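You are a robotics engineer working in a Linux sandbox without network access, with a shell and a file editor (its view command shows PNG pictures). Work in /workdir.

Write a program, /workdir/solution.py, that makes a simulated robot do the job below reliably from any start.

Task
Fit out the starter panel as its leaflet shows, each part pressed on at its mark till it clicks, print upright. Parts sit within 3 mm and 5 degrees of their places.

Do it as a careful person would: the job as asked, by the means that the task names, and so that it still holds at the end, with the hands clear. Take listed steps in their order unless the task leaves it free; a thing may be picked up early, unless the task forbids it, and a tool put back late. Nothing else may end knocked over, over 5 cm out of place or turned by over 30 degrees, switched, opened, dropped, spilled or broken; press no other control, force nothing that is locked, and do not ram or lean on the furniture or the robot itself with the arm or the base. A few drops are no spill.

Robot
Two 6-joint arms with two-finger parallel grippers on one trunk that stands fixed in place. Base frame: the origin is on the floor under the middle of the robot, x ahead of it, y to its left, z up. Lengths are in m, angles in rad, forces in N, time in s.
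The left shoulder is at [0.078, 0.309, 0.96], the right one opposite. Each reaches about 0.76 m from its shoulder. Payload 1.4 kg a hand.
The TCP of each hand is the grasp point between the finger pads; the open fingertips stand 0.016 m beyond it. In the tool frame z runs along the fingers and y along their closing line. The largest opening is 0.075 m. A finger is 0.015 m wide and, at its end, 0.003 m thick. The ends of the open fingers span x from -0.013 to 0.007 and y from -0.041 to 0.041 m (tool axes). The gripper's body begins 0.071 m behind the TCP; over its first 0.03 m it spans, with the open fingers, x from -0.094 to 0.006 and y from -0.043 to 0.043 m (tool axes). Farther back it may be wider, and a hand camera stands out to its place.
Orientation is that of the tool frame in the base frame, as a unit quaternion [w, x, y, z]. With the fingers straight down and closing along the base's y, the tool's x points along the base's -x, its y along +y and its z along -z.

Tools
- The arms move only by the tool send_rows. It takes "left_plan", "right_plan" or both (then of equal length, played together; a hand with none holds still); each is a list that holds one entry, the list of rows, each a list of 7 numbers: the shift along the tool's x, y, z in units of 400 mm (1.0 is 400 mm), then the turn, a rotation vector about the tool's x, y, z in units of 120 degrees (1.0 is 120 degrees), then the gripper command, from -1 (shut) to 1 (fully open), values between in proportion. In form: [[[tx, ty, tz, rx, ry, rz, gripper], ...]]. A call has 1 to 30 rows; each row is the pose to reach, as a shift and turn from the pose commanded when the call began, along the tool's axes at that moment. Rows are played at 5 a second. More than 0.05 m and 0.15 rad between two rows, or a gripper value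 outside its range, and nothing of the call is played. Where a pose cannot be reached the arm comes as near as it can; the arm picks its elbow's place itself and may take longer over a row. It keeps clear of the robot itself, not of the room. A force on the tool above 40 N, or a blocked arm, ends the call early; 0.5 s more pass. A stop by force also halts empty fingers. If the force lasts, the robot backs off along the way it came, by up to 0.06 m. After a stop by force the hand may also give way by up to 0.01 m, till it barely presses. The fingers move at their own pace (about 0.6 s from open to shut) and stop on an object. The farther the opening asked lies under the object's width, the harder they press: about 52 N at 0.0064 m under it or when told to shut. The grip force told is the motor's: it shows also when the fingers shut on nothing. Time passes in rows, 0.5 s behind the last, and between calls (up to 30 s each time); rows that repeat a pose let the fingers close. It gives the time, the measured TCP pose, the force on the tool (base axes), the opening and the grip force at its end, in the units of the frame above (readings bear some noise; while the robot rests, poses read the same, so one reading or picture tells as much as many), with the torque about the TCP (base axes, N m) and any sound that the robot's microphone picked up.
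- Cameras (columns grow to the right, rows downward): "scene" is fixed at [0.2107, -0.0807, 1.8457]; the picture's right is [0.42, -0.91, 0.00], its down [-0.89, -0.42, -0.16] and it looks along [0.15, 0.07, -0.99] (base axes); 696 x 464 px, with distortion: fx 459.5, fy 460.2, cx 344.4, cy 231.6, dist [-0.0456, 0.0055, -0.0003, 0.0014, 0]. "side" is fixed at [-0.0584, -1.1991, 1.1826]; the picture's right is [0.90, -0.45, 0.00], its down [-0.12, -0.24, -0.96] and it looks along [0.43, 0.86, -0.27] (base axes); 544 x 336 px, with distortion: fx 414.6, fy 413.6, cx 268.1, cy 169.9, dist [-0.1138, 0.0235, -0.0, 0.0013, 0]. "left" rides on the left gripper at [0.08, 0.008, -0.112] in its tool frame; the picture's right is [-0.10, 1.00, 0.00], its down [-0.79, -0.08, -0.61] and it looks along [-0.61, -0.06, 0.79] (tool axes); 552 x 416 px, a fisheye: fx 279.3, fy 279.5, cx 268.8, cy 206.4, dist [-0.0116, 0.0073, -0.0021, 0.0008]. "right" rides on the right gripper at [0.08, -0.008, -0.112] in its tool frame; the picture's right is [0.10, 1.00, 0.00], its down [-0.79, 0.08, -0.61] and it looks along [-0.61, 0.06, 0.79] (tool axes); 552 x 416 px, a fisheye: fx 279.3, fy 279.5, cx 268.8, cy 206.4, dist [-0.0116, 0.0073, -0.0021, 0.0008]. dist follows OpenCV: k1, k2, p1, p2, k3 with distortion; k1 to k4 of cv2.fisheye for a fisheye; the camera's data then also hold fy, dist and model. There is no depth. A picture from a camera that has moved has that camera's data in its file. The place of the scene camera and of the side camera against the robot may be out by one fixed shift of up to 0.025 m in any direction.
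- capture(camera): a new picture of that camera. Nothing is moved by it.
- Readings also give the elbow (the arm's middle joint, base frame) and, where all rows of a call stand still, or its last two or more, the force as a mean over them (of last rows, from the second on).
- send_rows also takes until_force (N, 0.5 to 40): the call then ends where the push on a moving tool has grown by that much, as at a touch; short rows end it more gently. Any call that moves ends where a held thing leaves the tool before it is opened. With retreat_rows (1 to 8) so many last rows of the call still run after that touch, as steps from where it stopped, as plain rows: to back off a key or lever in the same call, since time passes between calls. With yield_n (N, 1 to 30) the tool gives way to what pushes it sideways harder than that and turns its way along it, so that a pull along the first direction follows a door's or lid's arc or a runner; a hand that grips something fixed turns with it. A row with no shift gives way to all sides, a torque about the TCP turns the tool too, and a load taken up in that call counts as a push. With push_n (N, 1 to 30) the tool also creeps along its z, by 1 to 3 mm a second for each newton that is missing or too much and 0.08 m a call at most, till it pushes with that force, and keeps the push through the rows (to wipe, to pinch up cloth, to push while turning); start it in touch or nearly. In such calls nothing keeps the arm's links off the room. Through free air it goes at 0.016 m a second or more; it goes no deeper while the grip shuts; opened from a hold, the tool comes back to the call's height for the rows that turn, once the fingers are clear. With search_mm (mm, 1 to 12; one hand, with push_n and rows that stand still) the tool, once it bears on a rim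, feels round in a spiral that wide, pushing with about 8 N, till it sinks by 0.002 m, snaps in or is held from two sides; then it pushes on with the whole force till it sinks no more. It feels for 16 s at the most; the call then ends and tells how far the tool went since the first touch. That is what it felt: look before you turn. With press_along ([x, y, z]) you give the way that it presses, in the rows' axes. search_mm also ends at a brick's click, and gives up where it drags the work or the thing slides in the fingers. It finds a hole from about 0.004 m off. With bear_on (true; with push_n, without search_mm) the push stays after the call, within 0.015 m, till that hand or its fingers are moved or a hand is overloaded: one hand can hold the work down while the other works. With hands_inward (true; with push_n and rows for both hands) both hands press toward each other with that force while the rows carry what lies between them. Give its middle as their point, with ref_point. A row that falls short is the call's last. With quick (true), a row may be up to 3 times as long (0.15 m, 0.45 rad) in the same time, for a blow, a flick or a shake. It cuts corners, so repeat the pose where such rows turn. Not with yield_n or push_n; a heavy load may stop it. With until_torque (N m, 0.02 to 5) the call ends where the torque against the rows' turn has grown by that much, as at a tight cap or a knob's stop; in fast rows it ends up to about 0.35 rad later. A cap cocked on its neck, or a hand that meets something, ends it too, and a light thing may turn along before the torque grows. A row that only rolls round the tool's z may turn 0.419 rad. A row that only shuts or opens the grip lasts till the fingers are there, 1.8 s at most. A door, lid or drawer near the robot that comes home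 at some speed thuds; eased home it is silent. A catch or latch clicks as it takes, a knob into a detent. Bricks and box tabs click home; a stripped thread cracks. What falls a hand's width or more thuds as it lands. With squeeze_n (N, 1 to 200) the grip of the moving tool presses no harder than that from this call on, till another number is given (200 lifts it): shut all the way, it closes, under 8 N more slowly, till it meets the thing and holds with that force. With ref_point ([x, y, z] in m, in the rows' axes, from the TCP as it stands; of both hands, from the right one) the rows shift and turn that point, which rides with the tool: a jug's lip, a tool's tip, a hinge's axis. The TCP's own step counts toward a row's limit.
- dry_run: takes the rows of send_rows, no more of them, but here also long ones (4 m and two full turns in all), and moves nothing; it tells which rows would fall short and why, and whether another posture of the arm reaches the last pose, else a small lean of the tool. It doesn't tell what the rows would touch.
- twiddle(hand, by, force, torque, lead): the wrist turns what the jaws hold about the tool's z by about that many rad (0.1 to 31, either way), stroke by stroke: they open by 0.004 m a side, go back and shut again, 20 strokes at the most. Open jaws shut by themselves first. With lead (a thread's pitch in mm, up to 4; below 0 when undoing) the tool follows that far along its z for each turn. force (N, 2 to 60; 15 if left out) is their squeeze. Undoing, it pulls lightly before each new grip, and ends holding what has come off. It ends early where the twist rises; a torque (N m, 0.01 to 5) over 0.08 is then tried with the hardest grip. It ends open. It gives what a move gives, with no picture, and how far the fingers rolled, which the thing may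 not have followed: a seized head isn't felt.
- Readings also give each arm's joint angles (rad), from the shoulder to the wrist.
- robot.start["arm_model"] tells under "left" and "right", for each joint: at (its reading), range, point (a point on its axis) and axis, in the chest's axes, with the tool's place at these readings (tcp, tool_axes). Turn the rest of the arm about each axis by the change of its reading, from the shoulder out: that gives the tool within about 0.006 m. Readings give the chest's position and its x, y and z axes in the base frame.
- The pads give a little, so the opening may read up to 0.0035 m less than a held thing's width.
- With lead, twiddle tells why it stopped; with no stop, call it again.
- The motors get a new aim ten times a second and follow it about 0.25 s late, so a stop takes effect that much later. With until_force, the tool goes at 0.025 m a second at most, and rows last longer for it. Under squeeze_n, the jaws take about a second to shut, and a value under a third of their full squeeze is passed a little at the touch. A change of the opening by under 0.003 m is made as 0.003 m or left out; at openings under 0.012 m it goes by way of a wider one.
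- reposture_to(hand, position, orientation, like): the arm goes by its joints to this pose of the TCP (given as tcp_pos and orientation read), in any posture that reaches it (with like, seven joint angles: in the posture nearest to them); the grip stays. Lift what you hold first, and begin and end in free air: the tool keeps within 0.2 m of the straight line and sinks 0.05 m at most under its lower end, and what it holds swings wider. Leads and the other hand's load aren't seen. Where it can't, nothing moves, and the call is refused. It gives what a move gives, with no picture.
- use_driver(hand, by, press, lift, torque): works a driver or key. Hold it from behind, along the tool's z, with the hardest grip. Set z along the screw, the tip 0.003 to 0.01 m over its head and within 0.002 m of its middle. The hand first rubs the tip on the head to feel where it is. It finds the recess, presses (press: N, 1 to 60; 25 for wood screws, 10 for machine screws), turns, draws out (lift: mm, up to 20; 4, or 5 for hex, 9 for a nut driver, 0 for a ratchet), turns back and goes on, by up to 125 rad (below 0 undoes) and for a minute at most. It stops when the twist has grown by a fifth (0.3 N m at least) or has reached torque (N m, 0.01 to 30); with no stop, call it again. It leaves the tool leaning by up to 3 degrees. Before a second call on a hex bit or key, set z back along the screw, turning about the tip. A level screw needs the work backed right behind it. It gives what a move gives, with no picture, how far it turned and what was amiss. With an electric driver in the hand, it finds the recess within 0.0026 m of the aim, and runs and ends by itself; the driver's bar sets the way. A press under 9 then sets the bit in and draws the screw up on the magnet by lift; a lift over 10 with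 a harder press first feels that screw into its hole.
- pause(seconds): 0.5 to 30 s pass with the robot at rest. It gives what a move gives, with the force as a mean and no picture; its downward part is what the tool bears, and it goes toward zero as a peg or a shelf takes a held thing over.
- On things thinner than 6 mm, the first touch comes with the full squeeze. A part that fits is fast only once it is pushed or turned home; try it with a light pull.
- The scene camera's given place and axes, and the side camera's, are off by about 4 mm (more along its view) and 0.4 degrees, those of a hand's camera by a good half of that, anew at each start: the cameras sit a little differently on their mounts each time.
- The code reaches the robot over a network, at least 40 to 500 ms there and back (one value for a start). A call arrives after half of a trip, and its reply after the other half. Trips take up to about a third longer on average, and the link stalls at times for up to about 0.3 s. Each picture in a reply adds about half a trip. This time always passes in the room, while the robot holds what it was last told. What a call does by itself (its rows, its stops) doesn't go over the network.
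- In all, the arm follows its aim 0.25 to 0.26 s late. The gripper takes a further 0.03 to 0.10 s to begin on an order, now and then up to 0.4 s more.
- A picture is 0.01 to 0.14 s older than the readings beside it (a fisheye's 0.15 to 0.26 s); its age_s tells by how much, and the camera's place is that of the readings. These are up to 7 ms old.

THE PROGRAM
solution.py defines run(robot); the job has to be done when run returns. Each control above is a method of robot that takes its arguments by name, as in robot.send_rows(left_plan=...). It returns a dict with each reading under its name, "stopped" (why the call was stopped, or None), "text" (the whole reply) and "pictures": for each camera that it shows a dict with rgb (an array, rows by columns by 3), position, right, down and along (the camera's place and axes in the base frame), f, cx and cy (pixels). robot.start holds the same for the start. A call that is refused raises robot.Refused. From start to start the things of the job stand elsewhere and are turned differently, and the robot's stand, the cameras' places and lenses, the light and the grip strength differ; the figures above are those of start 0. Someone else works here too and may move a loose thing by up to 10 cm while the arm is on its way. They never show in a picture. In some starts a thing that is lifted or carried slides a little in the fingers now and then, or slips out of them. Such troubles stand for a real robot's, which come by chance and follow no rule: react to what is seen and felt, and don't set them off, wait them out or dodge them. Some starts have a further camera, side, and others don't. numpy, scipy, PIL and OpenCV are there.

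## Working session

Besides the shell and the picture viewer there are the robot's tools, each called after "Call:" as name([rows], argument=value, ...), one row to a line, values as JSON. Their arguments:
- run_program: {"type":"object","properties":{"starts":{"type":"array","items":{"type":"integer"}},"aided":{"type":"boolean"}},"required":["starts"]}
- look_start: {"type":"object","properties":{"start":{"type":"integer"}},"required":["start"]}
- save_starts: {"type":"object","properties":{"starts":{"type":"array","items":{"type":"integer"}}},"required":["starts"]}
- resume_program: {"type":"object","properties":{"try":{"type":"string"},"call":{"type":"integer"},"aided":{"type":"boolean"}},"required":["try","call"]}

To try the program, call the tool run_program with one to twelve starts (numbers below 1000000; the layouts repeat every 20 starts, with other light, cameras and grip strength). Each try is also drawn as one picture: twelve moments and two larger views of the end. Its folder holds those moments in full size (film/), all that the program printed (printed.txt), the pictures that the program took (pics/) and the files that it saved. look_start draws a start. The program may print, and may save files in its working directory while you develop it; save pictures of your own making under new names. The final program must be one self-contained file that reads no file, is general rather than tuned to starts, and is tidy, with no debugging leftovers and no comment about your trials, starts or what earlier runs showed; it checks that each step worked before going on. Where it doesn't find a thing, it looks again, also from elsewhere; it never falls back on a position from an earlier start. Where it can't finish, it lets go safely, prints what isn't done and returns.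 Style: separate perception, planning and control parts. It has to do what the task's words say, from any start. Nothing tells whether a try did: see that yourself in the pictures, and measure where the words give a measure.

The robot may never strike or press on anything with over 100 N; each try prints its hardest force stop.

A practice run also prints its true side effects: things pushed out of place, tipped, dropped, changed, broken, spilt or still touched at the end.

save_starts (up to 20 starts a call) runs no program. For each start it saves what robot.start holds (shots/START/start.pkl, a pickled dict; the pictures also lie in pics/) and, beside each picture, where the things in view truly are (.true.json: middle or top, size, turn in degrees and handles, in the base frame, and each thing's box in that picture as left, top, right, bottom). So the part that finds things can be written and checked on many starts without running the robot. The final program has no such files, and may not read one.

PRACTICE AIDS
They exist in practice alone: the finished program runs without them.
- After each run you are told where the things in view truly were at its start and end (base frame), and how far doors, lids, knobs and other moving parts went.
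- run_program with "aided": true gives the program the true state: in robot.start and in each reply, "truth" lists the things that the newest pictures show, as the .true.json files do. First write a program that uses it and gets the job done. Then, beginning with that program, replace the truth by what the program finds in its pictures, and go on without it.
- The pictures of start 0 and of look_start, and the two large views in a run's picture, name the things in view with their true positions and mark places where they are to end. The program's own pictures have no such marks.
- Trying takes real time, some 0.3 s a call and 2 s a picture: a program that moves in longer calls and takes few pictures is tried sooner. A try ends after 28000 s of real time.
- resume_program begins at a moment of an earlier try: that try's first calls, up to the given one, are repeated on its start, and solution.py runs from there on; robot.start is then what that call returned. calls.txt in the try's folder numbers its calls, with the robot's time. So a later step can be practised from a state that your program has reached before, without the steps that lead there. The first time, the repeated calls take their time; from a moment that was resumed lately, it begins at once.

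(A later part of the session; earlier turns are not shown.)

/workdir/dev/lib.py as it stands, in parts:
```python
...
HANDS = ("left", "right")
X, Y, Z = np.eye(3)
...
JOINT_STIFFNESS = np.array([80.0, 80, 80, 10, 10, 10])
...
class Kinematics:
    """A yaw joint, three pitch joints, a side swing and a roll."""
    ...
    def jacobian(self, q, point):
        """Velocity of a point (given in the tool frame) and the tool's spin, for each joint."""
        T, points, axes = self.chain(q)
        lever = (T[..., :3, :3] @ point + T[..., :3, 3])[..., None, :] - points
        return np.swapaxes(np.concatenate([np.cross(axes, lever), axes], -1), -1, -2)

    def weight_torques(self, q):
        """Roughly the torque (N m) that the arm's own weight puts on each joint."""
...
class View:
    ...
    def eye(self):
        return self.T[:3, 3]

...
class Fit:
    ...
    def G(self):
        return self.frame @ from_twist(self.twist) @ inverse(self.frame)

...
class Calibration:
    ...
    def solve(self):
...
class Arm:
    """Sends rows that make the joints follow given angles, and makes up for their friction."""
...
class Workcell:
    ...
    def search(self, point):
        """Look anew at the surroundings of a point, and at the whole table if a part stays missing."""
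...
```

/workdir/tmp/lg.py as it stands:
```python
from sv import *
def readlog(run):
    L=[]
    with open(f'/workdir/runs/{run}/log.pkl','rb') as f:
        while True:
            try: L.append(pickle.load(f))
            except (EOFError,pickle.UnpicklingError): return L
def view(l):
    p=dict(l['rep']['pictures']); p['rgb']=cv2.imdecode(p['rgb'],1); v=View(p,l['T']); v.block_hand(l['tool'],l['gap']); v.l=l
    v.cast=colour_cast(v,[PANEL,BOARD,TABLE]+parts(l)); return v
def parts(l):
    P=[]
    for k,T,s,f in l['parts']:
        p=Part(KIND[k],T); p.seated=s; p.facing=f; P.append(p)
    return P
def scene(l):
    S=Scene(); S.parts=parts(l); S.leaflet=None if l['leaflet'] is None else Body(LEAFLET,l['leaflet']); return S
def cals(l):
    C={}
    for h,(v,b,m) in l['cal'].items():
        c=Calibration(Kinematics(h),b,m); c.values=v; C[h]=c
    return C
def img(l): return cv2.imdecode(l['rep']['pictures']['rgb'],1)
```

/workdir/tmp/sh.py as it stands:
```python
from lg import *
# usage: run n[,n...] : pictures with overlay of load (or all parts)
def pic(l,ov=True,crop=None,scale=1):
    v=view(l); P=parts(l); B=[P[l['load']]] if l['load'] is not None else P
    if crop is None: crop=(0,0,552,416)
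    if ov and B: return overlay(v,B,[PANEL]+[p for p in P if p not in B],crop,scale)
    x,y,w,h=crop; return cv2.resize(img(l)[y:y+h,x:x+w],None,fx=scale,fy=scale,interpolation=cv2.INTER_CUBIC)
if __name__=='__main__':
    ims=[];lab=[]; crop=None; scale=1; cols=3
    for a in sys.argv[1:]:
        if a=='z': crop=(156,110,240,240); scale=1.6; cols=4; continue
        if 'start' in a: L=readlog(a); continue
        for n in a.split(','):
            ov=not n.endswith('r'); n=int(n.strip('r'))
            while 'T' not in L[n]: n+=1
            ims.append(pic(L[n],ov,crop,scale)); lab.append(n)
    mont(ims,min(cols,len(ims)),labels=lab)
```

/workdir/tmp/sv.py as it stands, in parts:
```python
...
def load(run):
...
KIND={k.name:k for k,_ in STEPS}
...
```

```bash
cd /workdir && cat > tmp/sb.py <<'EOF'
import sys,re
for f in sys.argv[1:]:
    print(f); last=None; n=0
    for l in open(f):
        m=re.search(r'#\s?(\d+)',l)
        if m: n=m.group(1)
        if l.startswith('STEP'):
            s=l.split()[1]
            if s!=last: print('\n ',s,l.split()[2],end=': '); c=0
            last=s
        if 'SETBACK' in l:
            c+=1
            k=[v for w,v in (("a part near",'stray'),("where it was",'moved'),("didn't click",'noclick'),("didn't stay",'nostay'),("didn't shut",'noshut'),('force passed','FORCE'),('no longer','lost'),('left the tool','left'),('no free way','noway'),('badly','bad'),('blocked','blocked'),('reach','reach'),('','?')) if w in l][0]
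            if c<=6: print(k+'@'+n,end=' ')
        if 'SEATED' in l: print('OK@'+n,end='')
    print()
EOF
python tmp/sb.py runs/010_start*/out.txt
```

```text
runs/010_start20/out.txt

  0 wide: nostay@107 OK@204
  1 narrow: OK@268
  2 narrow: noclick@428 OK@506
  3 timer: OK@650
  4 relay: left@686 noclick@845 OK@911
  5 end: OK@1003
  6 contactor: left@1011 OK@1081
  7 overload: noshut@1092 noshut@1122 reach@1152 ?@1200 ?@1206 ?@1213 
  9 grey: noclick@1468 OK@1564
  10 grey: noclick@1684 noclick@1822 noclick@1966 OK@2078
  11 blue: noclick@2179 noclick@2329 nostay@2340 moved@2352 OK@2413
  12 green: moved@2462 noclick@2552 left@2579 noclick@2705 OK@2763
  13 end: ?@2783 noclick@2900 nostay@2917 moved@2929 OK@2996
  14 contact: moved@3006 OK@3110
  15 orange: moved@3176 moved@3191 moved@3207 moved@3222 noclick@3361 noclick@3497 OK@3780
  16 duct: noclick@3896 OK@4010
runs/010_start22/out.txt

  0 wide: ?@224 nostay@245 
  1 narrow: blocked@311 ?@317 ?@323 ?@337 nostay@356 noclick@468 OK@681
  2 narrow: noshut@693 moved@719 moved@733 ?@827 ?@911 nostay@932 
  3 timer: ?@1158 ?@1239 ?@1318 ?@1401 ?@1482 ?@1562 
  4 relay: ?@2074 noclick@2237 ?@2241 ?@2257 ?@2271 ?@2277 
  5 end: noshut@2371 ?@2467 ?@2475 nostay@2497 moved@2513 moved@2535 
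  6 contactor: ?@2813 moved@2835 moved@2855 OK@2905
  7 overload: noclick@3004 noclick@3125 noclick@3229 noclick@3339 noclick@3453 noclick@3569 
  8 grey: moved@4254 moved@4269 moved@4283 moved@4302 moved@4322 moved@4338 
  9 grey: moved@4433 moved@4449 moved@4463 moved@4478 moved@4495 moved@4511 
  10 grey: moved@4610 moved@4625 moved@4640 moved@4654 moved@4668 moved@4685 
  11 blue: OK@4812
  12 green: noclick@4949 nostay@4966 moved@4987 ?@5048 nostay@5071 ?@5125 
  13 end: OK@5406
  14 contact: OK@5445
  15 orange: noclick@5566 noclick@5687 noclick@5805 noclick@5932 noclick@6058 noclick@6168 
  16 duct: OK@6819
runs/010_start37/out.txt

  0 wide: moved@104 ?@171 ?@179 ?@189 ?@196 ?@204 
  1 narrow: OK@454
  2 narrow: OK@511
  3 timer: moved@522 OK@809
  4 relay: ?@820 OK@884
  5 end: moved@924 moved@938 moved@952 moved@966 moved@980 moved@994 
  6 contactor: OK@1097
  7 overload: moved@1100 noclick@1239 nostay@1256 moved@1311 moved@1368 moved@1425 
  8 grey: noshut@1775 moved@1838 moved@1895 noshut@1955 noshut@2019 moved@2086 
  9 grey: moved@2458 moved@2522 moved@2585 noshut@2647 moved@2713 noshut@2729 
  10 grey: moved@2821 moved@2833 moved@2845 moved@2860 moved@2875 moved@2891 
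  11 blue: ?@3002 nostay@3086 noclick@3221 nostay@3233 moved@3245 moved@3262 
  12 green: moved@3379 moved@3412 moved@3428 moved@3465 moved@3477 
  13 duct: moved@3557 
  14 contact: noclick@3704 nostay@3722 noclick@3829 nostay@3846 noclick@3957 nostay@3970 
  15 orange: moved@4068 moved@4105 moved@4121 moved@4179 moved@4237 moved@4295 
  16 duct: noclick@4554 noclick@4667 noclick@4812 noclick@4959 moved@4988 noclick@5110 OK@5617
runs/010_start4/out.txt

  0 wide: OK@114
  1 narrow: OK@201
  2 narrow: OK@262
  3 timer: noclick@415 left@446 noclick@546 noclick@657 noclick@766 noclick@870 
  4 relay: left@1127 OK@1205
  5 end: stray@1209 nostay@1254 moved@1272 ?@1364 ?@1384 nostay@1405 
  6 contactor: OK@1570
  7 overload: stray@1573 stray@1585 stray@1597 stray@1609 stray@1621 stray@1633 
  8 grey: moved@1711 OK@1754
  9 grey: stray@1756 noclick@1923 nostay@1941 ?@2026 nostay@2047 stray@2059 
  10 grey: stray@2114 stray@2126 stray@2138 noclick@2266 noclick@2369 nostay@2382 OK@2498
  11 blue: noclick@2658 OK@2756
  12 green: moved@2761 moved@2776 moved@2792 moved@2809 moved@2826 moved@2846 
  13 end: moved@2955 moved@2967 moved@2979 moved@2991 moved@3003 moved@3015 
  14 contact: noclick@3185 OK@3303
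  15 orange: ?@3315 noclick@3473 noclick@3564 noclick@3689 noclick@3790 noclick@3888 
  16 duct: noclick@4547 noclick@4668 noclick@4799 noclick@4932 noclick@5067 ?@5114 OK@5371
```

```bash
cd /workdir && cat runs/010_start*/out.txt | grep -o "SETBACK.*" | sed 's/the \(wide\|narrow\|grey\|blue\|green\|end\|orange\|contact\|duct\|relay\|overload\) [a-z]*/X/; s/[0-9.]\+/N/g' | cut -c1-110| sort | uniq -c | sort -rn | head -20; for a in "4 2761" "4 2955" "22 4254" "37 924" "20 3176" "37 104" "37 522" "37 1100" "20 3006"; do set -- $a; echo "== $a"; grep -B3 "#$2 " runs/010_start$1/out.txt | cut -c1-220; done
```

```text
    160 SETBACK X isn't where it was
     79 SETBACK X didn't click
     47 SETBACK the right arm fell short: stopped in row N (right hand): the force on the tool passed its limit at N N
     26 SETBACK X didn't stay as it was set down
     24 SETBACK the left arm fell short: stopped in row N (left hand): the force on the tool passed its limit at N N (
     20 SETBACK a part near X isn't where it was
     11 SETBACK the fingers didn't shut on X as they should
      7 SETBACK the timer didn't click
      5 SETBACK the right arm fell short: stopped in row N (right hand): the held thing left the tool; the commanded p
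      2 SETBACK the timer didn't stay as it was set down
      2 SETBACK the left arm fell short: stopped in row N (left hand): the held thing left the tool; the commanded pos
      2 SETBACK the contactor isn't where it was
      1 SETBACK the timer isn't where it was
      1 SETBACK the right arm fell short: stopped in row N (right hand): the arm was blocked; the commanded pose is no
      1 SETBACK the right arm fell short: out of reach
      1 SETBACK the left arm fell short: stopped in row N (left hand): the arm was blocked; the commanded pose is now 
      1 SETBACK the left arm fell short: out of reach
      1 SETBACK a part near the timer isn't where it was
== 4 2761
    #2758 m0.71 e2.9      confirm green terminal 0.42 moved 0.8 1.0
   !! 2759 {'stops so far': '7, the hardest at 76 N'} None
2.3    !! 2760 {'stops so far': '7, the hardest at 76 N'} None
0.7     #2761 m0.74 e0.9      confirm green terminal 0.24 moved 2.0 0.6
== 4 2955
FAILED 12
STEP 13 end stop right down cost 11.0 at [ 219.9 -140.3   -2.1] up [-1.  0.  0.] z [-0.7 -0.  -0.7] pad [-4.8  0.  22.9] y [ 0. -1.  0.] # 2953 cpu 497
   !! 2954 {'stops so far': '7, the hardest at 76 N'} None
    #2955 m0.53 e0.9      confirm end stop 0.10 moved 5.8 4.5
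== 22 4254
    #4251 m0.74 e1.0      confirm grey terminal 0.39 moved 0.2 1.1
   !! 4252 {'stops so far': '29, the hardest at 46 N'} None
2.5    !! 4253 {'stops so far': '29, the hardest at 46 N'} None
1.2     #4254 m0.70 e0.5      confirm grey terminal 0.21 moved 0.5 0.5
== 37 924
STEP 5 end stop left down cost 11.4 at [148.  -96.9   9.5] up [-1.  -0.2 -0. ] z [ 0.6  0.5 -0.7] pad [-4.8  0.  22.9] y [ 0. -1.  0.] # 921 cpu 106
   !! 922 {'stops so far': '9, the hardest at 48 N'} None
   !! 923 {'stops so far': '9, the hardest at 48 N'} None
    #924 m0.63 e1.1      confirm end stop 0.02 moved 3.6 1.9
== 20 3176
2.2    !! 3173 {'stops so far': '22, the hardest at 43 N'} None
2.2    !! 3174 {'stops so far': '22, the hardest at 43 N'} None
1.8    !! 3175 {'stops so far': '22, the hardest at 43 N'} None
1.2     #3176 m0.89 e0.6      confirm orange relay 0.24 moved 6.1 12.3
== 37 104
   at [ -0.6   2.6   5.3  -5.1 -15.3   7.6]
    #100 m0.89 e1.8      confirm wide breaker 0.76 moved 1.4 0.6
STEP 0 wide breaker right press cost 8.0 at [ 194.2 -116.9   18.7] up [ 1.  0. -0.] z [-0.5 -0.4 -0.8] pad [ 0.   0.  56.6] y [ 0. -1. -0.] # 100 cpu 32
    #104 m0.42 e2.7      confirm wide breaker 0.09 moved 3.2 10.8
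== 37 522
12.5    !! 519 {'stops so far': '8, the hardest at 47 N'} None
7.2    !! 520 {'stops so far': '8, the hardest at 47 N'} None
6.5    !! 521 {'stops so far': '8, the hardest at 47 N'} None
    #522 m0.79 e0.4      confirm timer 0.32 moved 7.9 7.2
== 37 1100
STEP 7 overload relay right press cost 4.0 at [217.1  80.2  29.7] up [-0.  0.  1.] z [-0.3 -0.  -1. ] pad [ 0.   0.  58.9] y [ 0. -1. -0.] # 1097 cpu 175
   !! 1098 {'stops so far': '9, the hardest at 48 N'} None
   !! 1099 {'stops so far': '9, the hardest at 48 N'} None
    #1100 m0.37 e0.0      confirm overload relay 0.63 moved 5.0 10.0
== 20 3006
12.6    !! 3003 {'stops so far': '22, the hardest at 43 N'} None
7.8    !! 3004 {'stops so far': '22, the hardest at 43 N'} None
9.0    !! 3005 {'stops so far': '22, the hardest at 43 N'} None
    #3006 m0.83 e3.3      confirm contact block 0.14 moved 3.0 6.7
```

```bash
cd /workdir && python tmp/sh.py 010_start4 2761,2955 010_start22 4254 010_start37 924,104,1100 010_start20 3176,3006 010_start37 522
```

```text
(no output)
```

View /workdir/tmp/a.png

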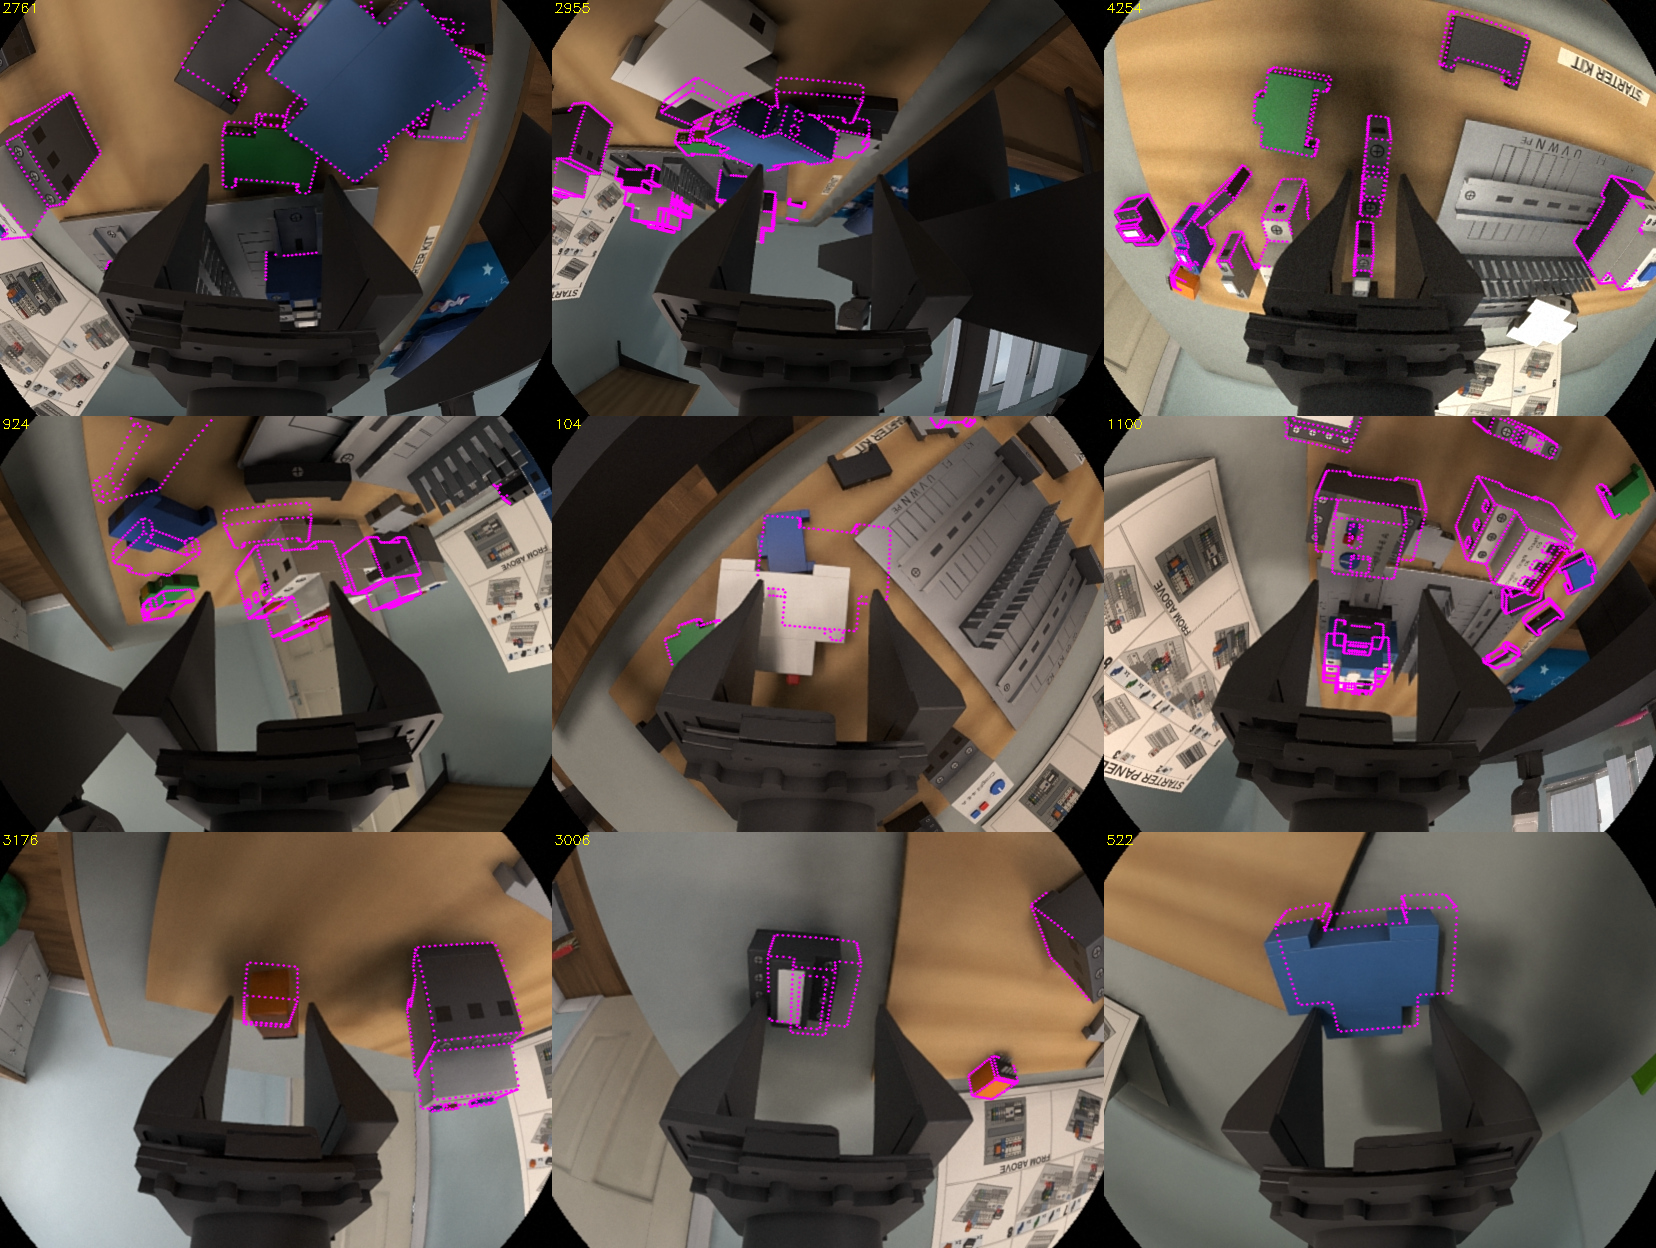

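```bash
cd /workdir && f(){ grep -v "^ *!! [0-9]* {'stops so far': '[^']*'} None" runs/010_start$1/out.txt | sed "s/!! [0-9]* {'stops so far': '[^']*'} None//" | grep -B$3 "#$2 " | tr '\n' '|' | sed 's/  */ /g' | cut -c1-1100; echo; echo; }; f 20 3006 10; f 37 522 10; f 37 924 16; f 20 3176 22;  python tmp/sh.py 010_start20 2997 010_start37 512,884,914 010_start20 3160,3168
```

```text
 #2996 m0.72 e2.3 confirm end stop 0.52 moved 3.4 5.9| SEATED end stop [ -0.2 0. 4.1 -44.8 20.9 -48.6]|STEP 14 contact block right press cost 3.2 at [415.1 28.6 -0.8] up [ 0. -0. 1.] z [ 0. 0.1 -1. ] pad [ 0. 0. 11.9] y [0. 1. 0.] # 2996 cpu 267| #2998 m0.70 e3.0 confirm contact block 0.70 moved 3.6 0.4|20.2 |16.9 |16.2 |12.6 |7.8 |9.0 | #3006 m0.83 e3.3 confirm contact block 0.14 moved 3.0 6.7|


 #511 m0.82 e0.9 confirm narrow breaker 0.49 moved 1.6 5.0| SEATED narrow breaker [ 0.2 0.7 0.2 13.1 -25.2 13.6]|STEP 3 timer left down cost 9.1 at [-400.6 78.8 -1.1] up [ 1. 0.1 -0.1] z [ 0.1 0.1 -1. ] pad [ 0. 0. 56.6] y [-0. -1. -0.] # 511 cpu 68| #514 m0.82 e0.8 confirm timer 0.83 moved 1.4 1.2|13.6 |12.9 |12.6 |12.5 |7.2 |6.5 | #522 m0.79 e0.4 confirm timer 0.32 moved 7.9 7.2|


2.2 |2.1 | gap 25.4 of 25.9| #905 m0.31 e0.0 load ['0.84'] [-0.9 1.1 -0.2 3.7 -6.8 -1.1]| then False 15.1 [164. -96.9 -3. ] z [ 0. -0. -1.]| #908 m0.41 e0.0 load ['0.83'] [ 0.2 0.6 -0.4 2. 8.8 -3.1]|13.0 |13.3 |13.7 |12.6 |12.6 |11.9 | #916 m0.43 e4.1 load ['0.83'] [ -3.2 -1.7 -1.1 -0.4 -15. -7.2]| at [-1.4 12.6 15. 28.8 11.1 10.9]| #921 m0.44 e3.2 confirm end stop 0.36 moved 5.3 11.5|STEP 5 end stop left down cost 11.4 at [148. -96.9 9.5] up [-1. -0.2 -0. ] z [ 0.6 0.5 -0.7] pad [-4.8 0. 22.9] y [ 0. -1. 0.] # 921 cpu 106| #924 m0.63 e1.1 confirm end stop 0.02 moved 3.6 1.9|


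2.6 |3.0 |2.6 |2.5 |2.3 |2.0 | gap 26.2 of 27.0| #3155 m0.71 e1.5 load ['0.94'] [ 2.3 0.6 0.7 -0.1 8.6 3.7]| then False 9.5 [ 334.3 -113. 2.6] z [ 0. 0. -1.]| #3158 m0.98 e1.4 load ['0.95'] [ -1. 0.1 -0.6 -1.3 -21.4 -0.4]|2.6 |2.0 |1.3 #3162 m0.94 e0.7 load ['0.92'] [-0.4 0.3 -0.5 1.4 3.4 -0.4]| at [-0.7 -0.7 4.2 -6.5 6.1 1.5]| #3167 m0.98 e1.4 confirm orange relay 0.76 moved 1.8 1.6|STEP 15 orange relay right press cost 7.7 at [ 314.6 -123.9 0.4] up [-1. -0. -0.] z [ 0.5 0.2 -0.9] pad [ 0. 0. 31.5] y [ 0. -1. 0.] # 3167 cpu 286| #3169 m0.98 e1.0 confirm orange relay 0.63 moved 2.3 1.0|8.7 |3.5 |2.2 |2.2 |1.8 |1.2 #3176 m0.89 e0.6 confirm orange relay 0.24 moved 6.1 12.3|
```

View /workdir/tmp/a.png

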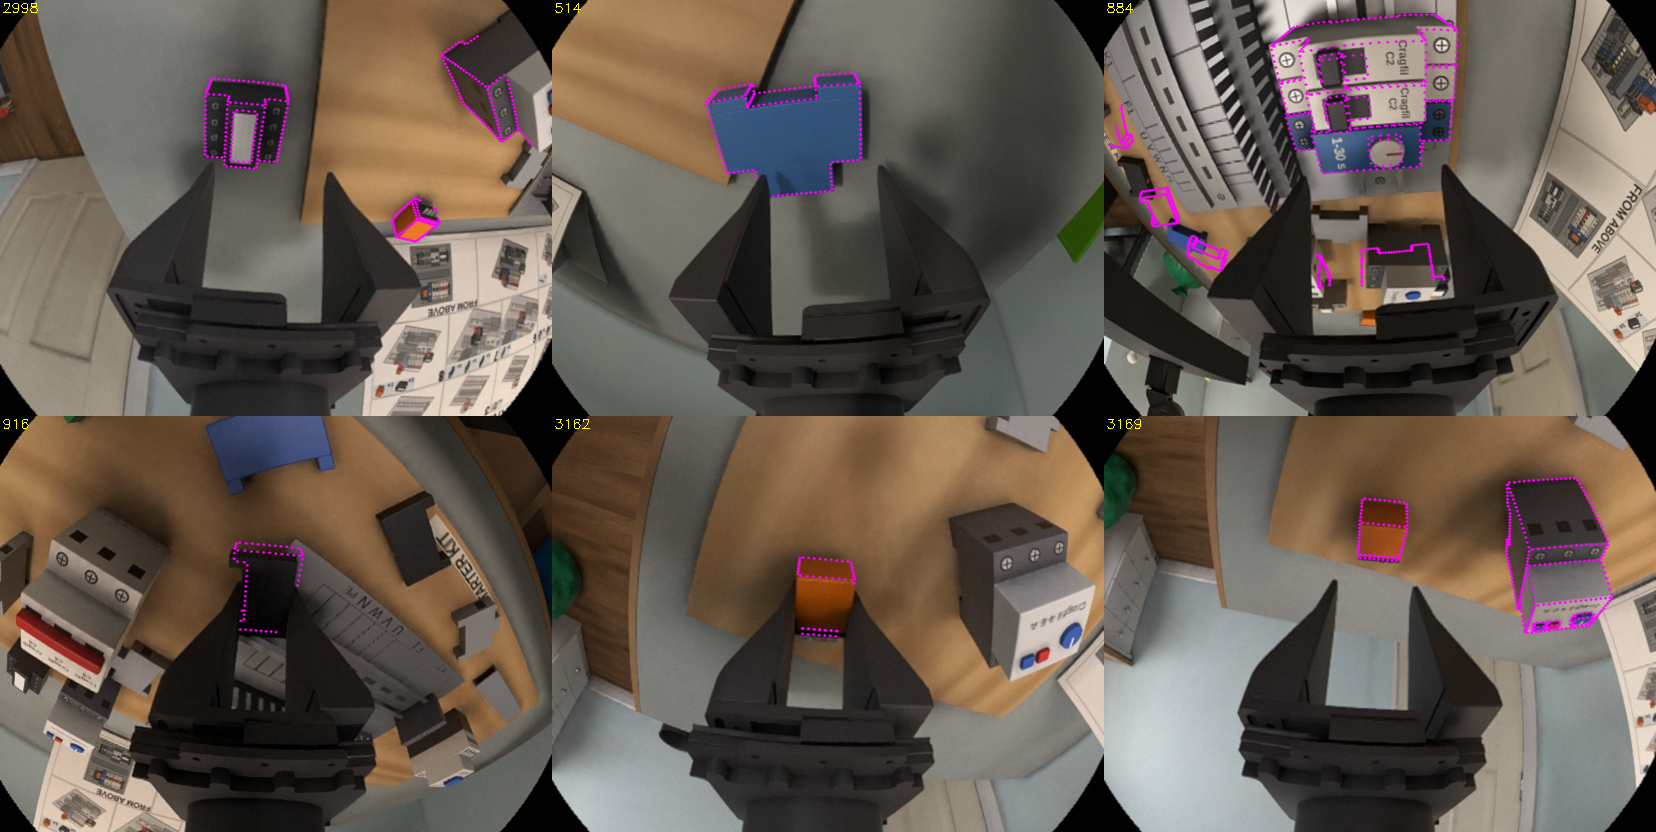

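```bash
cd /workdir && cat tmp/j1.py | head -20; cat tmp/j6.py | head -40
```

```text
from lg import *
D=[]
for r in (4,20,22,37):
    L=readlog(f'010_start{r}')
    for l in L:
        for k in('follow','nudge'):
            if k in l:
                h,q0,t,aim,q=l[k]; D.append(dict(run=r,n=l['n'],kind=k,h=h,q0=q0,t=t,aim=aim,q=q,held=l['held'],clock=l['rep']['clock'],F=l['rep'][h+'_wrist_force'],M=l['rep'][h+'_wrist_torque']))
pickle.dump(D,open('tmp/jd.pkl','wb'))
np.set_printoptions(precision=0,formatter={'float':lambda x:'%5.0f'%x})
for d in D:
    if d['run']==4 and 72<d['n']<160: print(d['n'],d['kind'][0],'want',(d['t']-d['q0'])*1000,'got',(d['q']-d['q0'])*1000,'lag',(d['aim']-d['q'])*1000,d['held'] is not None)
from lg import *
for r in (4,20):
    L=readlog(f'010_start{r}'); print(L[0]['rep']['truth'][0]); last={}
    c=[t for t in L[0]['rep']['truth'] if t['name']=='rail contactor'][0]['centre']; W=pose(about(Z,-90),(c[0]+.055,c[1]-.185,.7368))
    for l in L:
        for t in l['rep'].get('truth') or []:
            if t['name'] in('wide breaker','rail contactor','overload relay')[:3 if r==4 else 2] and l.get('held')!=NAMES[t['name']].name and l['kind'] in('start','capture'):
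                p=apply(inverse(W),t['centre'])*1000
                if t['name'] not in last or abs(p-last[t['name']]).max()>.35: print(r,l['n'],t['name'],p,t['yaw'],l.get('held')); last[t['name']]=p
```

```bash
cd /workdir && cat > tmp/k1.py <<'EOF'
from lg import *
np.set_printoptions(precision=1,formatter={'float':lambda x:'%5.1f'%x})
D=pickle.load(open('tmp/jd.pkl','rb'))
ST={}
for r in(4,20,22,37):
    ST[r]=[(int(l.split('!!')[1].split()[0]),'left' if '(left' in l else 'right') for l in open(f'runs/010_start{r}/out.txt') if '!!' in l and 'stopped in' in l]
def vol(n):
    s=KIND[n].shape; return (s.hi-s.lo)[:s.solids].prod(1).sum()
def go(sg=.002,sd=.005,sfl=.002,qc=.1e-3,qr=1e-4,qd=1e-4,show=False,sj=.0015,sc=.7e-3,sr=.002,ss=0.):
    E=[];LL=[]
    for r in(4,20,22,37):
      for h in HANDS:
        K=Kinematics(h); end=min([n for n,hh in ST[r] if hh==h]+[9999]); 
        x=np.r_[Arm.FRICTION,np.zeros(31)]; sig=np.r_[.25*Arm.FRICTION,[sd]*6,sg*80/JOINT_STIFFNESS,sfl*80/JOINT_STIFFNESS,[1e-3]*3,[2e-3]*3,1.5e4,ss*Arm.FRICTION]; P=np.diag(sig**2); ln=0; e0=len(E)
        for d in D:
            if d['run']!=r or d['h']!=h or d['kind']!='follow' or d['n']>3000: continue
            if any(ln<n<=d['n'] and hh==h for n,hh in ST[r]): P[24:30]=0;P[:,24:30]=0;P[24:30,24:30]=np.diag(sig[24:30]**2); x[24:30]=0
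            ln=d['n']; t=d['t']-d['q0']; m=np.abs(t)>.015
            if np.abs(t).max()<.1: continue
            s=np.sign(t); q=d['q']; J=K.jacobian(q,np.zeros(3)); Ji=np.linalg.inv(J); tau=K.weight_torques(q)
            H=np.c_[np.diag(s),np.eye(6),np.diag(tau),np.diag(s*np.abs(tau)),Ji,J[2]/JOINT_STIFFNESS*(vol(d['held']) if d['held'] else 0),np.diag(s*np.exp(-np.abs(t)/.1))][m]
            R=(Ji@np.diag([sc]*3+[sr]*3)**2@Ji.T+sj**2*np.eye(6))[m][:,m]
            P=P+np.diag(np.r_[[0]*6,[qd]*6,[0]*12,[qc]*3,[qr]*3,[0]*7]**2)
            y=(d['aim']-q)[m]-H@x; S=H@P@H.T+R; c=y@np.linalg.solve(S,y); full=np.zeros(6); full[m]=y
            E.append((np.linalg.norm(J[:3]@full)*1000,c/m.sum(),m.all())); LL.append(min(c,25)+np.linalg.slogdet(S*1e6)[1])
            if c<30: G=P@H.T@np.linalg.inv(S); x=x+G@y; P=P-G@H@P
        if show: print(r,h[0],len(E)-e0,'f',x[:6]*1e3,'d',x[6:12]*1e3,'g',x[13:17]*1e3,'fl',x[19:23]*1e3,'c',x[24:30]*1e3,'m %.0f'%x[30],x[31:]*1e3)
    E=np.array(E); return 'err %.2f all %.2f p90 %.2f chi %.2f LL %.3f'%(np.median(E[:,0]),np.median(E[E[:,2]>0,0]),np.percentile(E[:,0],90),np.median(E[:,1]),np.mean(LL))
print(go(show=True,ss=.3))
for k in (dict(),dict(sg=0),dict(sd=0),dict(sd=0,qd=0),dict(sfl=0),dict(qc=0),dict(qc=.2e-3),dict(qc=.4e-3),dict(qr=0),dict(qr=4e-4),dict(sj=.001),dict(sj=.002),dict(sc=.5e-3),dict(sr=.001)): print(k,go(**k))
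EOF
python tmp/k1.py
```

```text
4 l 83 f [  4.2   9.3  11.6  10.9   9.2  11.3] d [ -0.2   3.8  -2.5   1.5  -1.9  -0.9] g [ -0.4   0.2  -1.0  -8.4] fl [  1.1   0.3   5.2  15.1] c [ -0.2   0.0   1.1   2.2   1.2   1.3] m 12845 [  3.3   3.1  -1.5  -1.8   0.9  -4.3]
4 r 514 f [  3.6   5.2   9.2  11.1   9.0  10.9] d [ -2.9  -0.2  -4.5  -1.0   0.6  -0.2] g [ -0.2   0.8  -0.8  -3.5] fl [  1.5   0.8   6.5  14.8] c [  0.9   1.4   0.6   1.8  -0.3   0.6] m 9525 [  4.1   0.6  -2.0  -5.3  -0.8  -3.6]
20 l 75 f [  1.8   6.2  21.1   9.1  14.1  14.1] d [ -0.6   1.9  -5.0  -2.8  -0.3   1.7] g [ -0.4   1.1  -3.1  -8.7] fl [  1.3  -1.1  15.5   4.6] c [  1.2   0.4   0.9   1.1  -0.8  -0.8] m 10416 [  0.1   0.6  -8.8 -10.7  -2.9  -3.8]
20 r 360 f [  2.5   6.0   9.2  10.2   8.5  12.6] d [  0.3   8.1  -8.7  -2.4   0.7   0.1] g [ -0.7   1.3  -1.7  -6.6] fl [  1.4   0.7   5.7  11.7] c [  0.3   0.9   1.2   0.8  -0.8   0.1] m 13444 [  5.2   1.9  -1.4  -3.1  -0.3  -3.8]
22 l 337 f [  2.4   7.1  14.5  10.1  12.7  11.7] d [  0.7   2.3  -5.3  -2.4   1.6  -0.0] g [ -0.5   0.8  -0.7  -4.9] fl [  1.5  -0.1  10.8   9.6] c [ -0.1   0.2   0.3  -1.9  -0.3   0.4] m 13180 [  3.5  -1.5  -1.4  -4.4  -1.8  -3.7]
22 r 243 f [  2.3   6.0   8.7  10.5  12.2  14.2] d [  0.9  -2.5   0.9   0.4  -0.2   2.1] g [ -0.0  -0.3  -1.9  -2.8] fl [  1.4   1.1   6.3  14.9] c [  0.5  -0.5  -0.4  -0.8   0.0   0.9] m 16426 [  1.5   1.8  -2.7  -2.1  -1.8  -3.4]
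37 l 663 f [  2.6   6.6  10.9  12.1  10.1  10.7] d [  2.3   5.4  -5.8  -1.1   2.1   0.5] g [ -0.6   0.5   0.2 -11.2] fl [  1.5   0.4   3.6   8.6] c [ -0.5   1.3   2.0  -0.5  -0.5  -1.1] m 16412 [  5.0   0.2  -1.0  -3.3  -0.9  -2.7]
37 r 478 f [  1.9   4.9  13.7  12.5  11.4  11.7] d [  0.3   6.9 -14.5  -6.0   0.2   1.4] g [ -0.4   2.6  -2.2  -2.3] fl [  1.5   0.2   7.6  14.6] c [ -7.0   1.2   1.4   0.7   7.5  -0.7] m 13546 [  7.0  -0.1  -4.2  -5.3  -3.4  -3.8]
err 1.86 all 1.84 p90 11.02 chi 1.07 LL 21.408
{} err 1.89 all 1.83 p90 10.95 chi 1.13 LL 21.610
{'sg': 0} err 1.94 all 1.88 p90 11.04 chi 1.18 LL 21.646
{'sd': 0} err 1.92 all 1.86 p90 10.98 chi 1.16 LL 21.560
{'sd': 0, 'qd': 0} err 1.93 all 1.84 p90 11.07 chi 1.20 LL 21.686
{'sfl': 0} err 2.30 all 2.20 p90 11.24 chi 1.50 LL 22.880
{'qc': 0} err 1.92 all 1.89 p90 10.91 chi 1.22 LL 21.850
{'qc': 0.0002} err 1.93 all 1.88 p90 10.71 chi 1.11 LL 21.614
{'qc': 0.0004} err 1.99 all 1.96 p90 9.09 chi 1.03 LL 21.473
{'qr': 0} err 1.89 all 1.83 p90 11.00 chi 1.15 LL 21.607
{'qr': 0.0004} err 1.90 all 1.84 p90 10.90 chi 1.12 LL 21.715
{'sj': 0.001} err 1.93 all 1.87 p90 11.01 chi 1.45 LL 21.933
{'sj': 0.002} err 1.90 all 1.83 p90 10.85 chi 0.93 LL 21.578
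{'sc': 0.0005} err 1.92 all 1.87 p90 11.04 chi 1.46 LL 21.990
{'sr': 0.001} err 1.93 all 1.85 p90 11.11 chi 1.49 LL 21.924
```

```bash
cd /workdir && cat > tmp/k2.py <<'EOF'
from lg import *
np.set_printoptions(precision=1,formatter={'float':lambda x:'%4.0f'%x})
D=pickle.load(open('tmp/jd.pkl','rb'))
def vol(n):
    s=KIND[n].shape; return (s.hi-s.lo)[:s.solids].prod(1).sum()
F=np.array([3,8,8,10,11,11])*1e-3
for r in(4,20,22,37):
    ST=[(int(l.split('!!')[1].split()[0]),'left' if '(left' in l else 'right',l.split('hand):')[1][5:15]) for l in open(f'runs/010_start{r}/out.txt') if '!!' in l and 'hand):' in l]
    for h in HANDS:
        K=Kinematics(h); S=[s for s in ST if s[1]==h]; C=[]
        for d in D:
            t=d['t']-d['q0']
            if d['run']!=r or d['h']!=h or d['kind']!='follow' or np.abs(t).min()<.015 or np.abs(t).max()<.25: continue
            q=d['q']; J=K.jacobian(q,np.zeros(3)); pl=J[2]*12500*(vol(d['held']) if d['held'] else 0); tau=K.weight_torques(q)-pl
            C.append(np.r_[d['n'],J@(d['aim']-q-np.sign(t)*(F+.1*np.abs(tau)/JOINT_STIFFNESS)-pl/JOINT_STIFFNESS)*1000])
        C=np.array(C); B=[0]+[s[0] for s in S]+[99999]
        for i,(a,b) in enumerate(zip(B,B[1:])):
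            c=C[(C[:,0]>a)&(C[:,0]<b)]
            if len(c)>12: k=max(4,len(c)//4); print(r,h[0],a,b,len(c),S[i-1][2] if i else '','first',np.median(c[:4,1:],0),'last',np.median(c[-k:,1:],0),'mad',np.median(np.abs(np.diff(c[:,1:],axis=0)),0)*10.5)
EOF
python tmp/k2.py
```

```text
4 l 0 1131 20  first [   2    0    1   -3   -5    1] last [   2    1    1    2   -3    3] mad [  16   17   15   29   33   53]
4 l 1131 5115 22 held thing first [   1    0    1    3   -2    2] last [ -10  -11   13  -26   14   26] mad [  32   25   20   23   64   60]
4 r 0 450 14  first [  -0    2    1    3   -3    6] last [   1    1    2    2   -6    1] mad [  10   14   15   30   52   34]
4 r 450 936 19 held thing first [   1    1    0    0   -4   -2] last [  -1    0    0    1   -3    0] mad [  14    9   13   40   44   53]
4 r 1493 2032 50 force on t first [   1    1    0    3   -6    1] last [   2   -0    1    1   -7   -3] mad [  17   20   12   45   46   53]
4 r 2032 3319 114 force on t first [   0    1    1    3   -2   -1] last [   2    1    1    4   -4   -4] mad [  11   21   10   25   33   46]
4 r 3319 99999 35 force on t first [   2   -0    2   -0   -4   -3] last [   2   -0    1    3   -3   -0] mad [  15   12   11   23   30   26]
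20 l 0 1014 25  first [   0    0    1   -2   -5    1] last [  -6   -2   -0    3    9   -3] mad [  17   21   26   51   58   51]
20 r 0 687 22  first [   1    1    2    1   -6   -0] last [   0   -2    3   -1   -6   -3] mad [  17   23   22   34   31   58]
20 r 687 1201 19 held thing first [   1   -0    3    3   -4   -1] last [   0    0    2   -1   -2   -0] mad [  14    9   14   38   58   32]
20 r 1357 2583 32 force on t first [  -0    1    1    0   -4    2] last [   2    1    0   -1   -1    3] mad [  14   18   13   27   35   56]
20 r 2784 99999 39 force on t first [   1    1    2   -2   -7   -0] last [  -0    2   -0    1   -7    2] mad [  10   16   12   34   35   49]
22 l 0 312 16  first [   1   -1    2   -4   -6    5] last [   1    2    2    6    3   -1] mad [  21   16   24   42   85   83]
22 l 338 1161 21 force on t first [   2   -1    1   -4   -5   -1] last [  -1   -1    2   -3   -4    0] mad [  19   24   35   47   79   55]
22 l 1850 2079 17 force on t first [   1   -0    2    0   -5    1] last [   2    0    1   -2   -6   -3] mad [  18   19   23   54   62   47]
22 l 2311 99999 26 force on t first [   1   -1    1   -4   -2   -0] last [  -7    1    7   10  -15   12] mad [  18   15   17   33   36   31]
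22 r 1786 2469 26 held thing first [   4   -2    2  -13  -11  -17] last [  17   -2   15  -10  -53  -45] mad [  35   30   35   25   50   74]
22 r 2814 5053 162 force on t first [   1   -0    1   -2   -5    1] last [   0   -1    2    6   -5   -0] mad [   9   17   11   23   26   66]
22 r 5167 99999 33 held thing first [   2   -2    3   -2   -7   -3] last [   1   -1    1   -2   -5   -6] mad [  21   18   12   35   30   52]
37 l 0 821 27  first [   1    0    2   -3   -3    4] last [   8    4   13    5  -26   17] mad [  10   18   21   24   41   60]
37 l 821 99999 397 force on t first [   1   -1    1    1   -6   -0] last [   0    4   10   17  -14   -3] mad [  10   14   11   34   34   41]
37 r 0 174 23  first [   0    1    2    2   -3    3] last [   1    0    1    0   -6    2] mad [  14   13   12   37   43   56]
37 r 326 3005 242 arm was bl first [  -0    0    3    0   -2    2] last [  -6    2    1    1    5   -1] mad [  10   12    8   35   37   41]
37 r 3005 99999 172 force on t first [   2    0    2    3   -7   -2] last [   0   -0    2    4   -7   -0] mad [  11   12   11   33   36   37]
```

```bash
cd /workdir && cat > tmp/k1.py <<'EOF'
from lg import *
np.set_printoptions(precision=1,formatter={'float':lambda x:'%5.1f'%x})
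D=pickle.load(open('tmp/jd.pkl','rb'))
ST={}
for r in(4,20,22,37):
    ST[r]=[(int(l.split('!!')[1].split()[0]),'left' if '(left' in l else 'right') for l in open(f'runs/010_start{r}/out.txt') if '!!' in l and 'stopped in' in l]
def vol(n):
    s=KIND[n].shape; return (s.hi-s.lo)[:s.solids].prod(1).sum()
F=np.array([3,8,9,10,11,11])*1e-3
for d in D:
    K=Kinematics(d['h']); d['J']=K.jacobian(d['q'],np.zeros(3)); d['tau']=K.weight_torques(d['q'])
    s=[hh for n,hh in ST[d['run']] if n<=d['n']]; d['ok']=not s or s[-1]==d['h']
def go(sg=.1,sd=.004,sfl=.04,sm=.3,sf=.3,qd=2e-4,show=False,sj=.0015,sc=.7e-3,sr=.002,lo=.25,hi=9,first=999):
    E=[];LL=[];Y=[]
    for r in(4,20,22,37):
      for h in HANDS:
        x=np.r_[F,np.zeros(12),[.1]*6,1]; sig=np.r_[sf*F,[sd]*6,[sg]*6,[sfl]*6,sm]; P=np.diag(sig**2); e0=len(E);k=0
        for d in D:
            if d['run']!=r or d['h']!=h or d['kind']!='follow' or not d['ok']: continue
            t=d['t']-d['q0']; m=np.abs(t)>.015
            if not m.any(): continue
            s=np.sign(t); q=d['q']; J=d['J']; Ji=np.linalg.inv(J); pl=-J[2]*12500*(vol(d['held']) if d['held'] else 0)/JOINT_STIFFNESS; tau=d['tau']/JOINT_STIFFNESS
            H=np.c_[np.diag(s),np.eye(6),np.diag(tau),np.diag(s*np.abs(tau+pl)),-pl][m]
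            R=(Ji@np.diag([sc]*3+[sr]*3)**2@Ji.T+sj**2*np.eye(6))[m][:,m]
            P[6:12,6:12]+=qd**2*np.eye(6)
            y=(d['aim']-q)[m]-H@x; S=H@P@H.T+R; c=y@np.linalg.solve(S,y); full=np.zeros(6); full[m]=y; k+=1
            if lo<np.abs(t).max()<hi and k<first: E.append((np.linalg.norm(J[:3]@full)*1000,c/m.sum(),m.all())); LL.append(min(c,25)+np.linalg.slogdet(S*1e6)[1]); Y.append(np.where(m,full*s,np.nan))
            if np.abs(t).max()>.25: G=P@H.T@np.linalg.inv(H@P@H.T+R*max(1,c/12)**2); x=x+G@y; P=P-G@H@P
        if show: print(r,h[0],len(E)-e0,'f',x[:6]*1e3,'d',x[6:12]*1e3,'g',x[13:17]*1e2,'fl',x[19:23]*1e2,'m %.2f'%x[24])
    E=np.array(E); return 'err %.2f all %.2f p90 %.2f chi %.2f LL %.3f'%(np.median(E[:,0]),np.median(E[E[:,2]>0,0]),np.percentile(E[:,0],90),np.median(E[:,1]),np.mean(LL)),np.nanmedian(Y,0)*1000
print(go(show=True))
for k in (dict(sg=0),dict(sd=0,qd=0),dict(qd=5e-4),dict(sfl=0),dict(sm=0),dict(sj=.001),dict(sc=1e-3),dict(sr=.003),dict(first=12),dict(lo=.08,hi=.25),dict(lo=.03,hi=.08),dict(lo=0,hi=.03)): print(k,*go(**k))
EOF
python tmp/k1.py 2>&1 | grep -v Warn
```

```text
  return _methods._mean(a, axis=axis, dtype=dtype,
  ret = ret.dtype.type(ret / rcount)
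4 l 45 f [  4.5   6.0   7.7  10.3  10.0  10.2] d [  0.5   2.7  -3.9   2.9   0.7   1.0] g [ -3.2  -3.3   0.5  -6.6] fl [ 11.8   9.0   7.4  12.0] m 0.93
4 r 330 f [  4.2   4.9   7.1   9.8   8.1  10.3] d [ -2.3   3.3  -6.7   2.4   0.1  -0.4] g [ -2.1  -1.5   0.5  -1.9] fl [ 12.3   8.8   5.9  16.6] m 0.95
20 l 37 f [  2.4   5.7   7.7   8.5  12.5  13.3] d [ -0.4   4.1  -2.8  -1.8  -0.5   0.6] g [ -4.4   0.2  -0.7  -7.7] fl [ 10.8   7.5   8.4   8.9] m 0.93
20 r 188 f [  3.8   4.7   6.5   8.9   8.7  12.0] d [  0.6   3.8  -4.1  -4.7  -0.4   2.3] g [ -3.8   6.3  -0.6  -5.1] fl [ 12.6  10.2   9.5   9.2] m 1.26
22 l 138 f [  3.5   5.0   6.4   8.6  12.2  10.8] d [  0.4   0.5   0.8  -1.5   0.3  -0.4] g [ -3.7  -3.3   0.9  -5.5] fl [ 13.4   9.8  10.0  10.8] m 1.18
22 r 368 f [  2.6   5.4   4.8   9.0  11.5  13.1] d [ -4.3  -2.4  -2.3  -2.4   4.0   2.7] g [ -2.3   7.0  -2.7  -6.4] fl [ 12.5  13.8   5.6   9.8] m 1.08
37 l 492 f [  4.1   6.3   7.2   9.7   9.7  10.3] d [  0.0  -2.7  -3.3   5.4   2.4  -3.4] g [ -2.9  -1.1  -0.6  -7.7] fl [ 12.5   8.9   6.1  10.0] m 1.00
37 r 293 f [  3.6   3.0   8.0  11.9   9.5  11.0] d [ -3.3  -1.1  -5.1  -0.6  -0.7  -2.1] g [ -4.0   7.8  -1.6  -9.8] fl [ 12.9   9.3   4.2  12.6] m 1.06
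('err 1.81 all 1.78 p90 3.75 chi 1.09 LL 21.166', array([  0.3,   0.7,   1.3,   0.7,   0.0,  -0.3]))
{'sg': 0} err 1.83 all 1.81 p90 3.74 chi 1.10 LL 21.227 [  0.4   0.8   1.3   0.6  -0.0  -0.3]
{'sd': 0, 'qd': 0} err 1.94 all 1.88 p90 3.95 chi 1.42 LL 22.502 [  0.1   0.7   1.3   0.7  -0.1  -0.3]
{'qd': 0.0005} err 1.88 all 1.81 p90 3.86 chi 1.00 LL 21.441 [  0.4   0.7   1.3   0.6  -0.0  -0.2]
{'sfl': 0} err 1.83 all 1.79 p90 3.78 chi 1.11 LL 21.245 [  0.4   0.7   1.4   0.6  -0.0  -0.3]
{'sm': 0} err 1.81 all 1.76 p90 3.72 chi 1.09 LL 21.144 [  0.3   0.7   1.3   0.6   0.0  -0.3]
{'sj': 0.001} err 1.82 all 1.79 p90 3.83 chi 1.36 LL 21.680 [  0.3   0.7   1.5   0.7  -0.0  -0.4]
{'sc': 0.001} err 1.83 all 1.79 p90 3.74 chi 0.83 LL 21.030 [  0.3   0.8   1.6   0.7  -0.0  -0.4]
{'sr': 0.003} err 1.80 all 1.77 p90 3.68 chi 0.88 LL 21.389 [  0.5   0.8   1.3   0.8   0.1  -0.2]
{'first': 12} err 2.35 all 2.35 p90 3.97 chi 0.96 LL 23.600 [  1.7   2.0   1.8   0.7   0.1  -0.6]
{'lo': 0.08, 'hi': 0.25} err 1.80 all 1.94 p90 6.96 chi 1.19 LL 17.403 [  1.1  -0.4   0.6   1.3   1.0  -1.5]
{'lo': 0.03, 'hi': 0.08} err 2.11 all 4.45 p90 11.10 chi 1.11 LL 15.107 [  2.5  -0.1   0.0   1.0   1.2  -1.6]
{'lo': 0, 'hi': 0.03} err 1.98 all nan p90 6.10 chi 0.81 LL 10.030 [  5.4   1.3   0.7   1.4   2.4  -2.3]
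```

```bash
cd /workdir && cat > tmp/k3.py <<'EOF'
from lg import *
L=readlog('010_start4')
print(L[0]['rep']['truth'][0]); print([t['name'] for t in L[0]['rep']['truth']][14:])
for l in L[95:116]:
    print(l['n'],l['kind'],[(t['centre'],t['yaw'],t.get('size')) for t in l['rep'].get('truth') or [] if t['name']=='wide breaker'],len(l['rep'].get('truth') or []))
EOF
python tmp/k3.py
```

```text
{'name': 'wide breaker', 'centre': [0.458, 0.19, 0.766], 'size': [0.053, 0.08, 0.074], 'yaw': -90.0, 'tilt': 0, 'foot_top_z': [0.729, 0.803]}
['orange relay', 'black contact block']
95 send_rows [([0.461, 0.058, 0.781], -90.0, [0.053, 0.08, 0.074])] 16
96 send_rows [([0.465, 0.057, 0.784], -91.0, [0.053, 0.08, 0.074])] 16
97 send_rows [([0.465, 0.058, 0.781], -90.0, [0.053, 0.08, 0.074])] 16
98 send_rows [([0.468, 0.056, 0.786], -90.0, [0.053, 0.08, 0.074])] 16
99 send_rows [([0.465, 0.058, 0.781], -90.0, [0.053, 0.08, 0.074])] 16
100 send_rows [([0.467, 0.056, 0.786], -90.0, [0.053, 0.08, 0.074])] 16
101 send_rows [([0.465, 0.058, 0.781], -90.0, [0.053, 0.08, 0.074])] 16
102 capture [([0.465, 0.058, 0.781], -90.0, [0.053, 0.08, 0.074])] 16
103 send_rows [([0.465, 0.058, 0.78], -90.0, [0.053, 0.08, 0.074])] 16
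104 send_rows [([0.465, 0.058, 0.78], -90.0, [0.053, 0.08, 0.074])] 16
105 capture [([0.465, 0.058, 0.78], -90.0, [0.053, 0.08, 0.074])] 16
106 send_rows [([0.465, 0.058, 0.778], -90.0, [0.053, 0.08, 0.074])] 16
107 send_rows [([0.465, 0.058, 0.777], -90.0, [0.053, 0.08, 0.074])] 16
108 send_rows [([0.465, 0.058, 0.777], -90.0, [0.053, 0.08, 0.074])] 16
109 send_rows [([0.465, 0.058, 0.774], -90.0, [0.053, 0.08, 0.074])] 16
110 send_rows [([0.465, 0.058, 0.774], -90.0, [0.053, 0.08, 0.074])] 16
111 capture [([0.465, 0.058, 0.774], -90.0, [0.053, 0.08, 0.074])] 16
112 send_rows [([0.465, 0.058, 0.774], -90.0, [0.053, 0.08, 0.074])] 16
113 send_rows [([0.465, 0.058, 0.774], -90.0, [0.053, 0.08, 0.074])] 16
114 capture [([0.465, 0.058, 0.774], -90.0, [0.053, 0.08, 0.074])] 16
115 send_rows [([0.465, 0.058, 0.774], -90.0, [0.053, 0.08, 0.074])] 16
```

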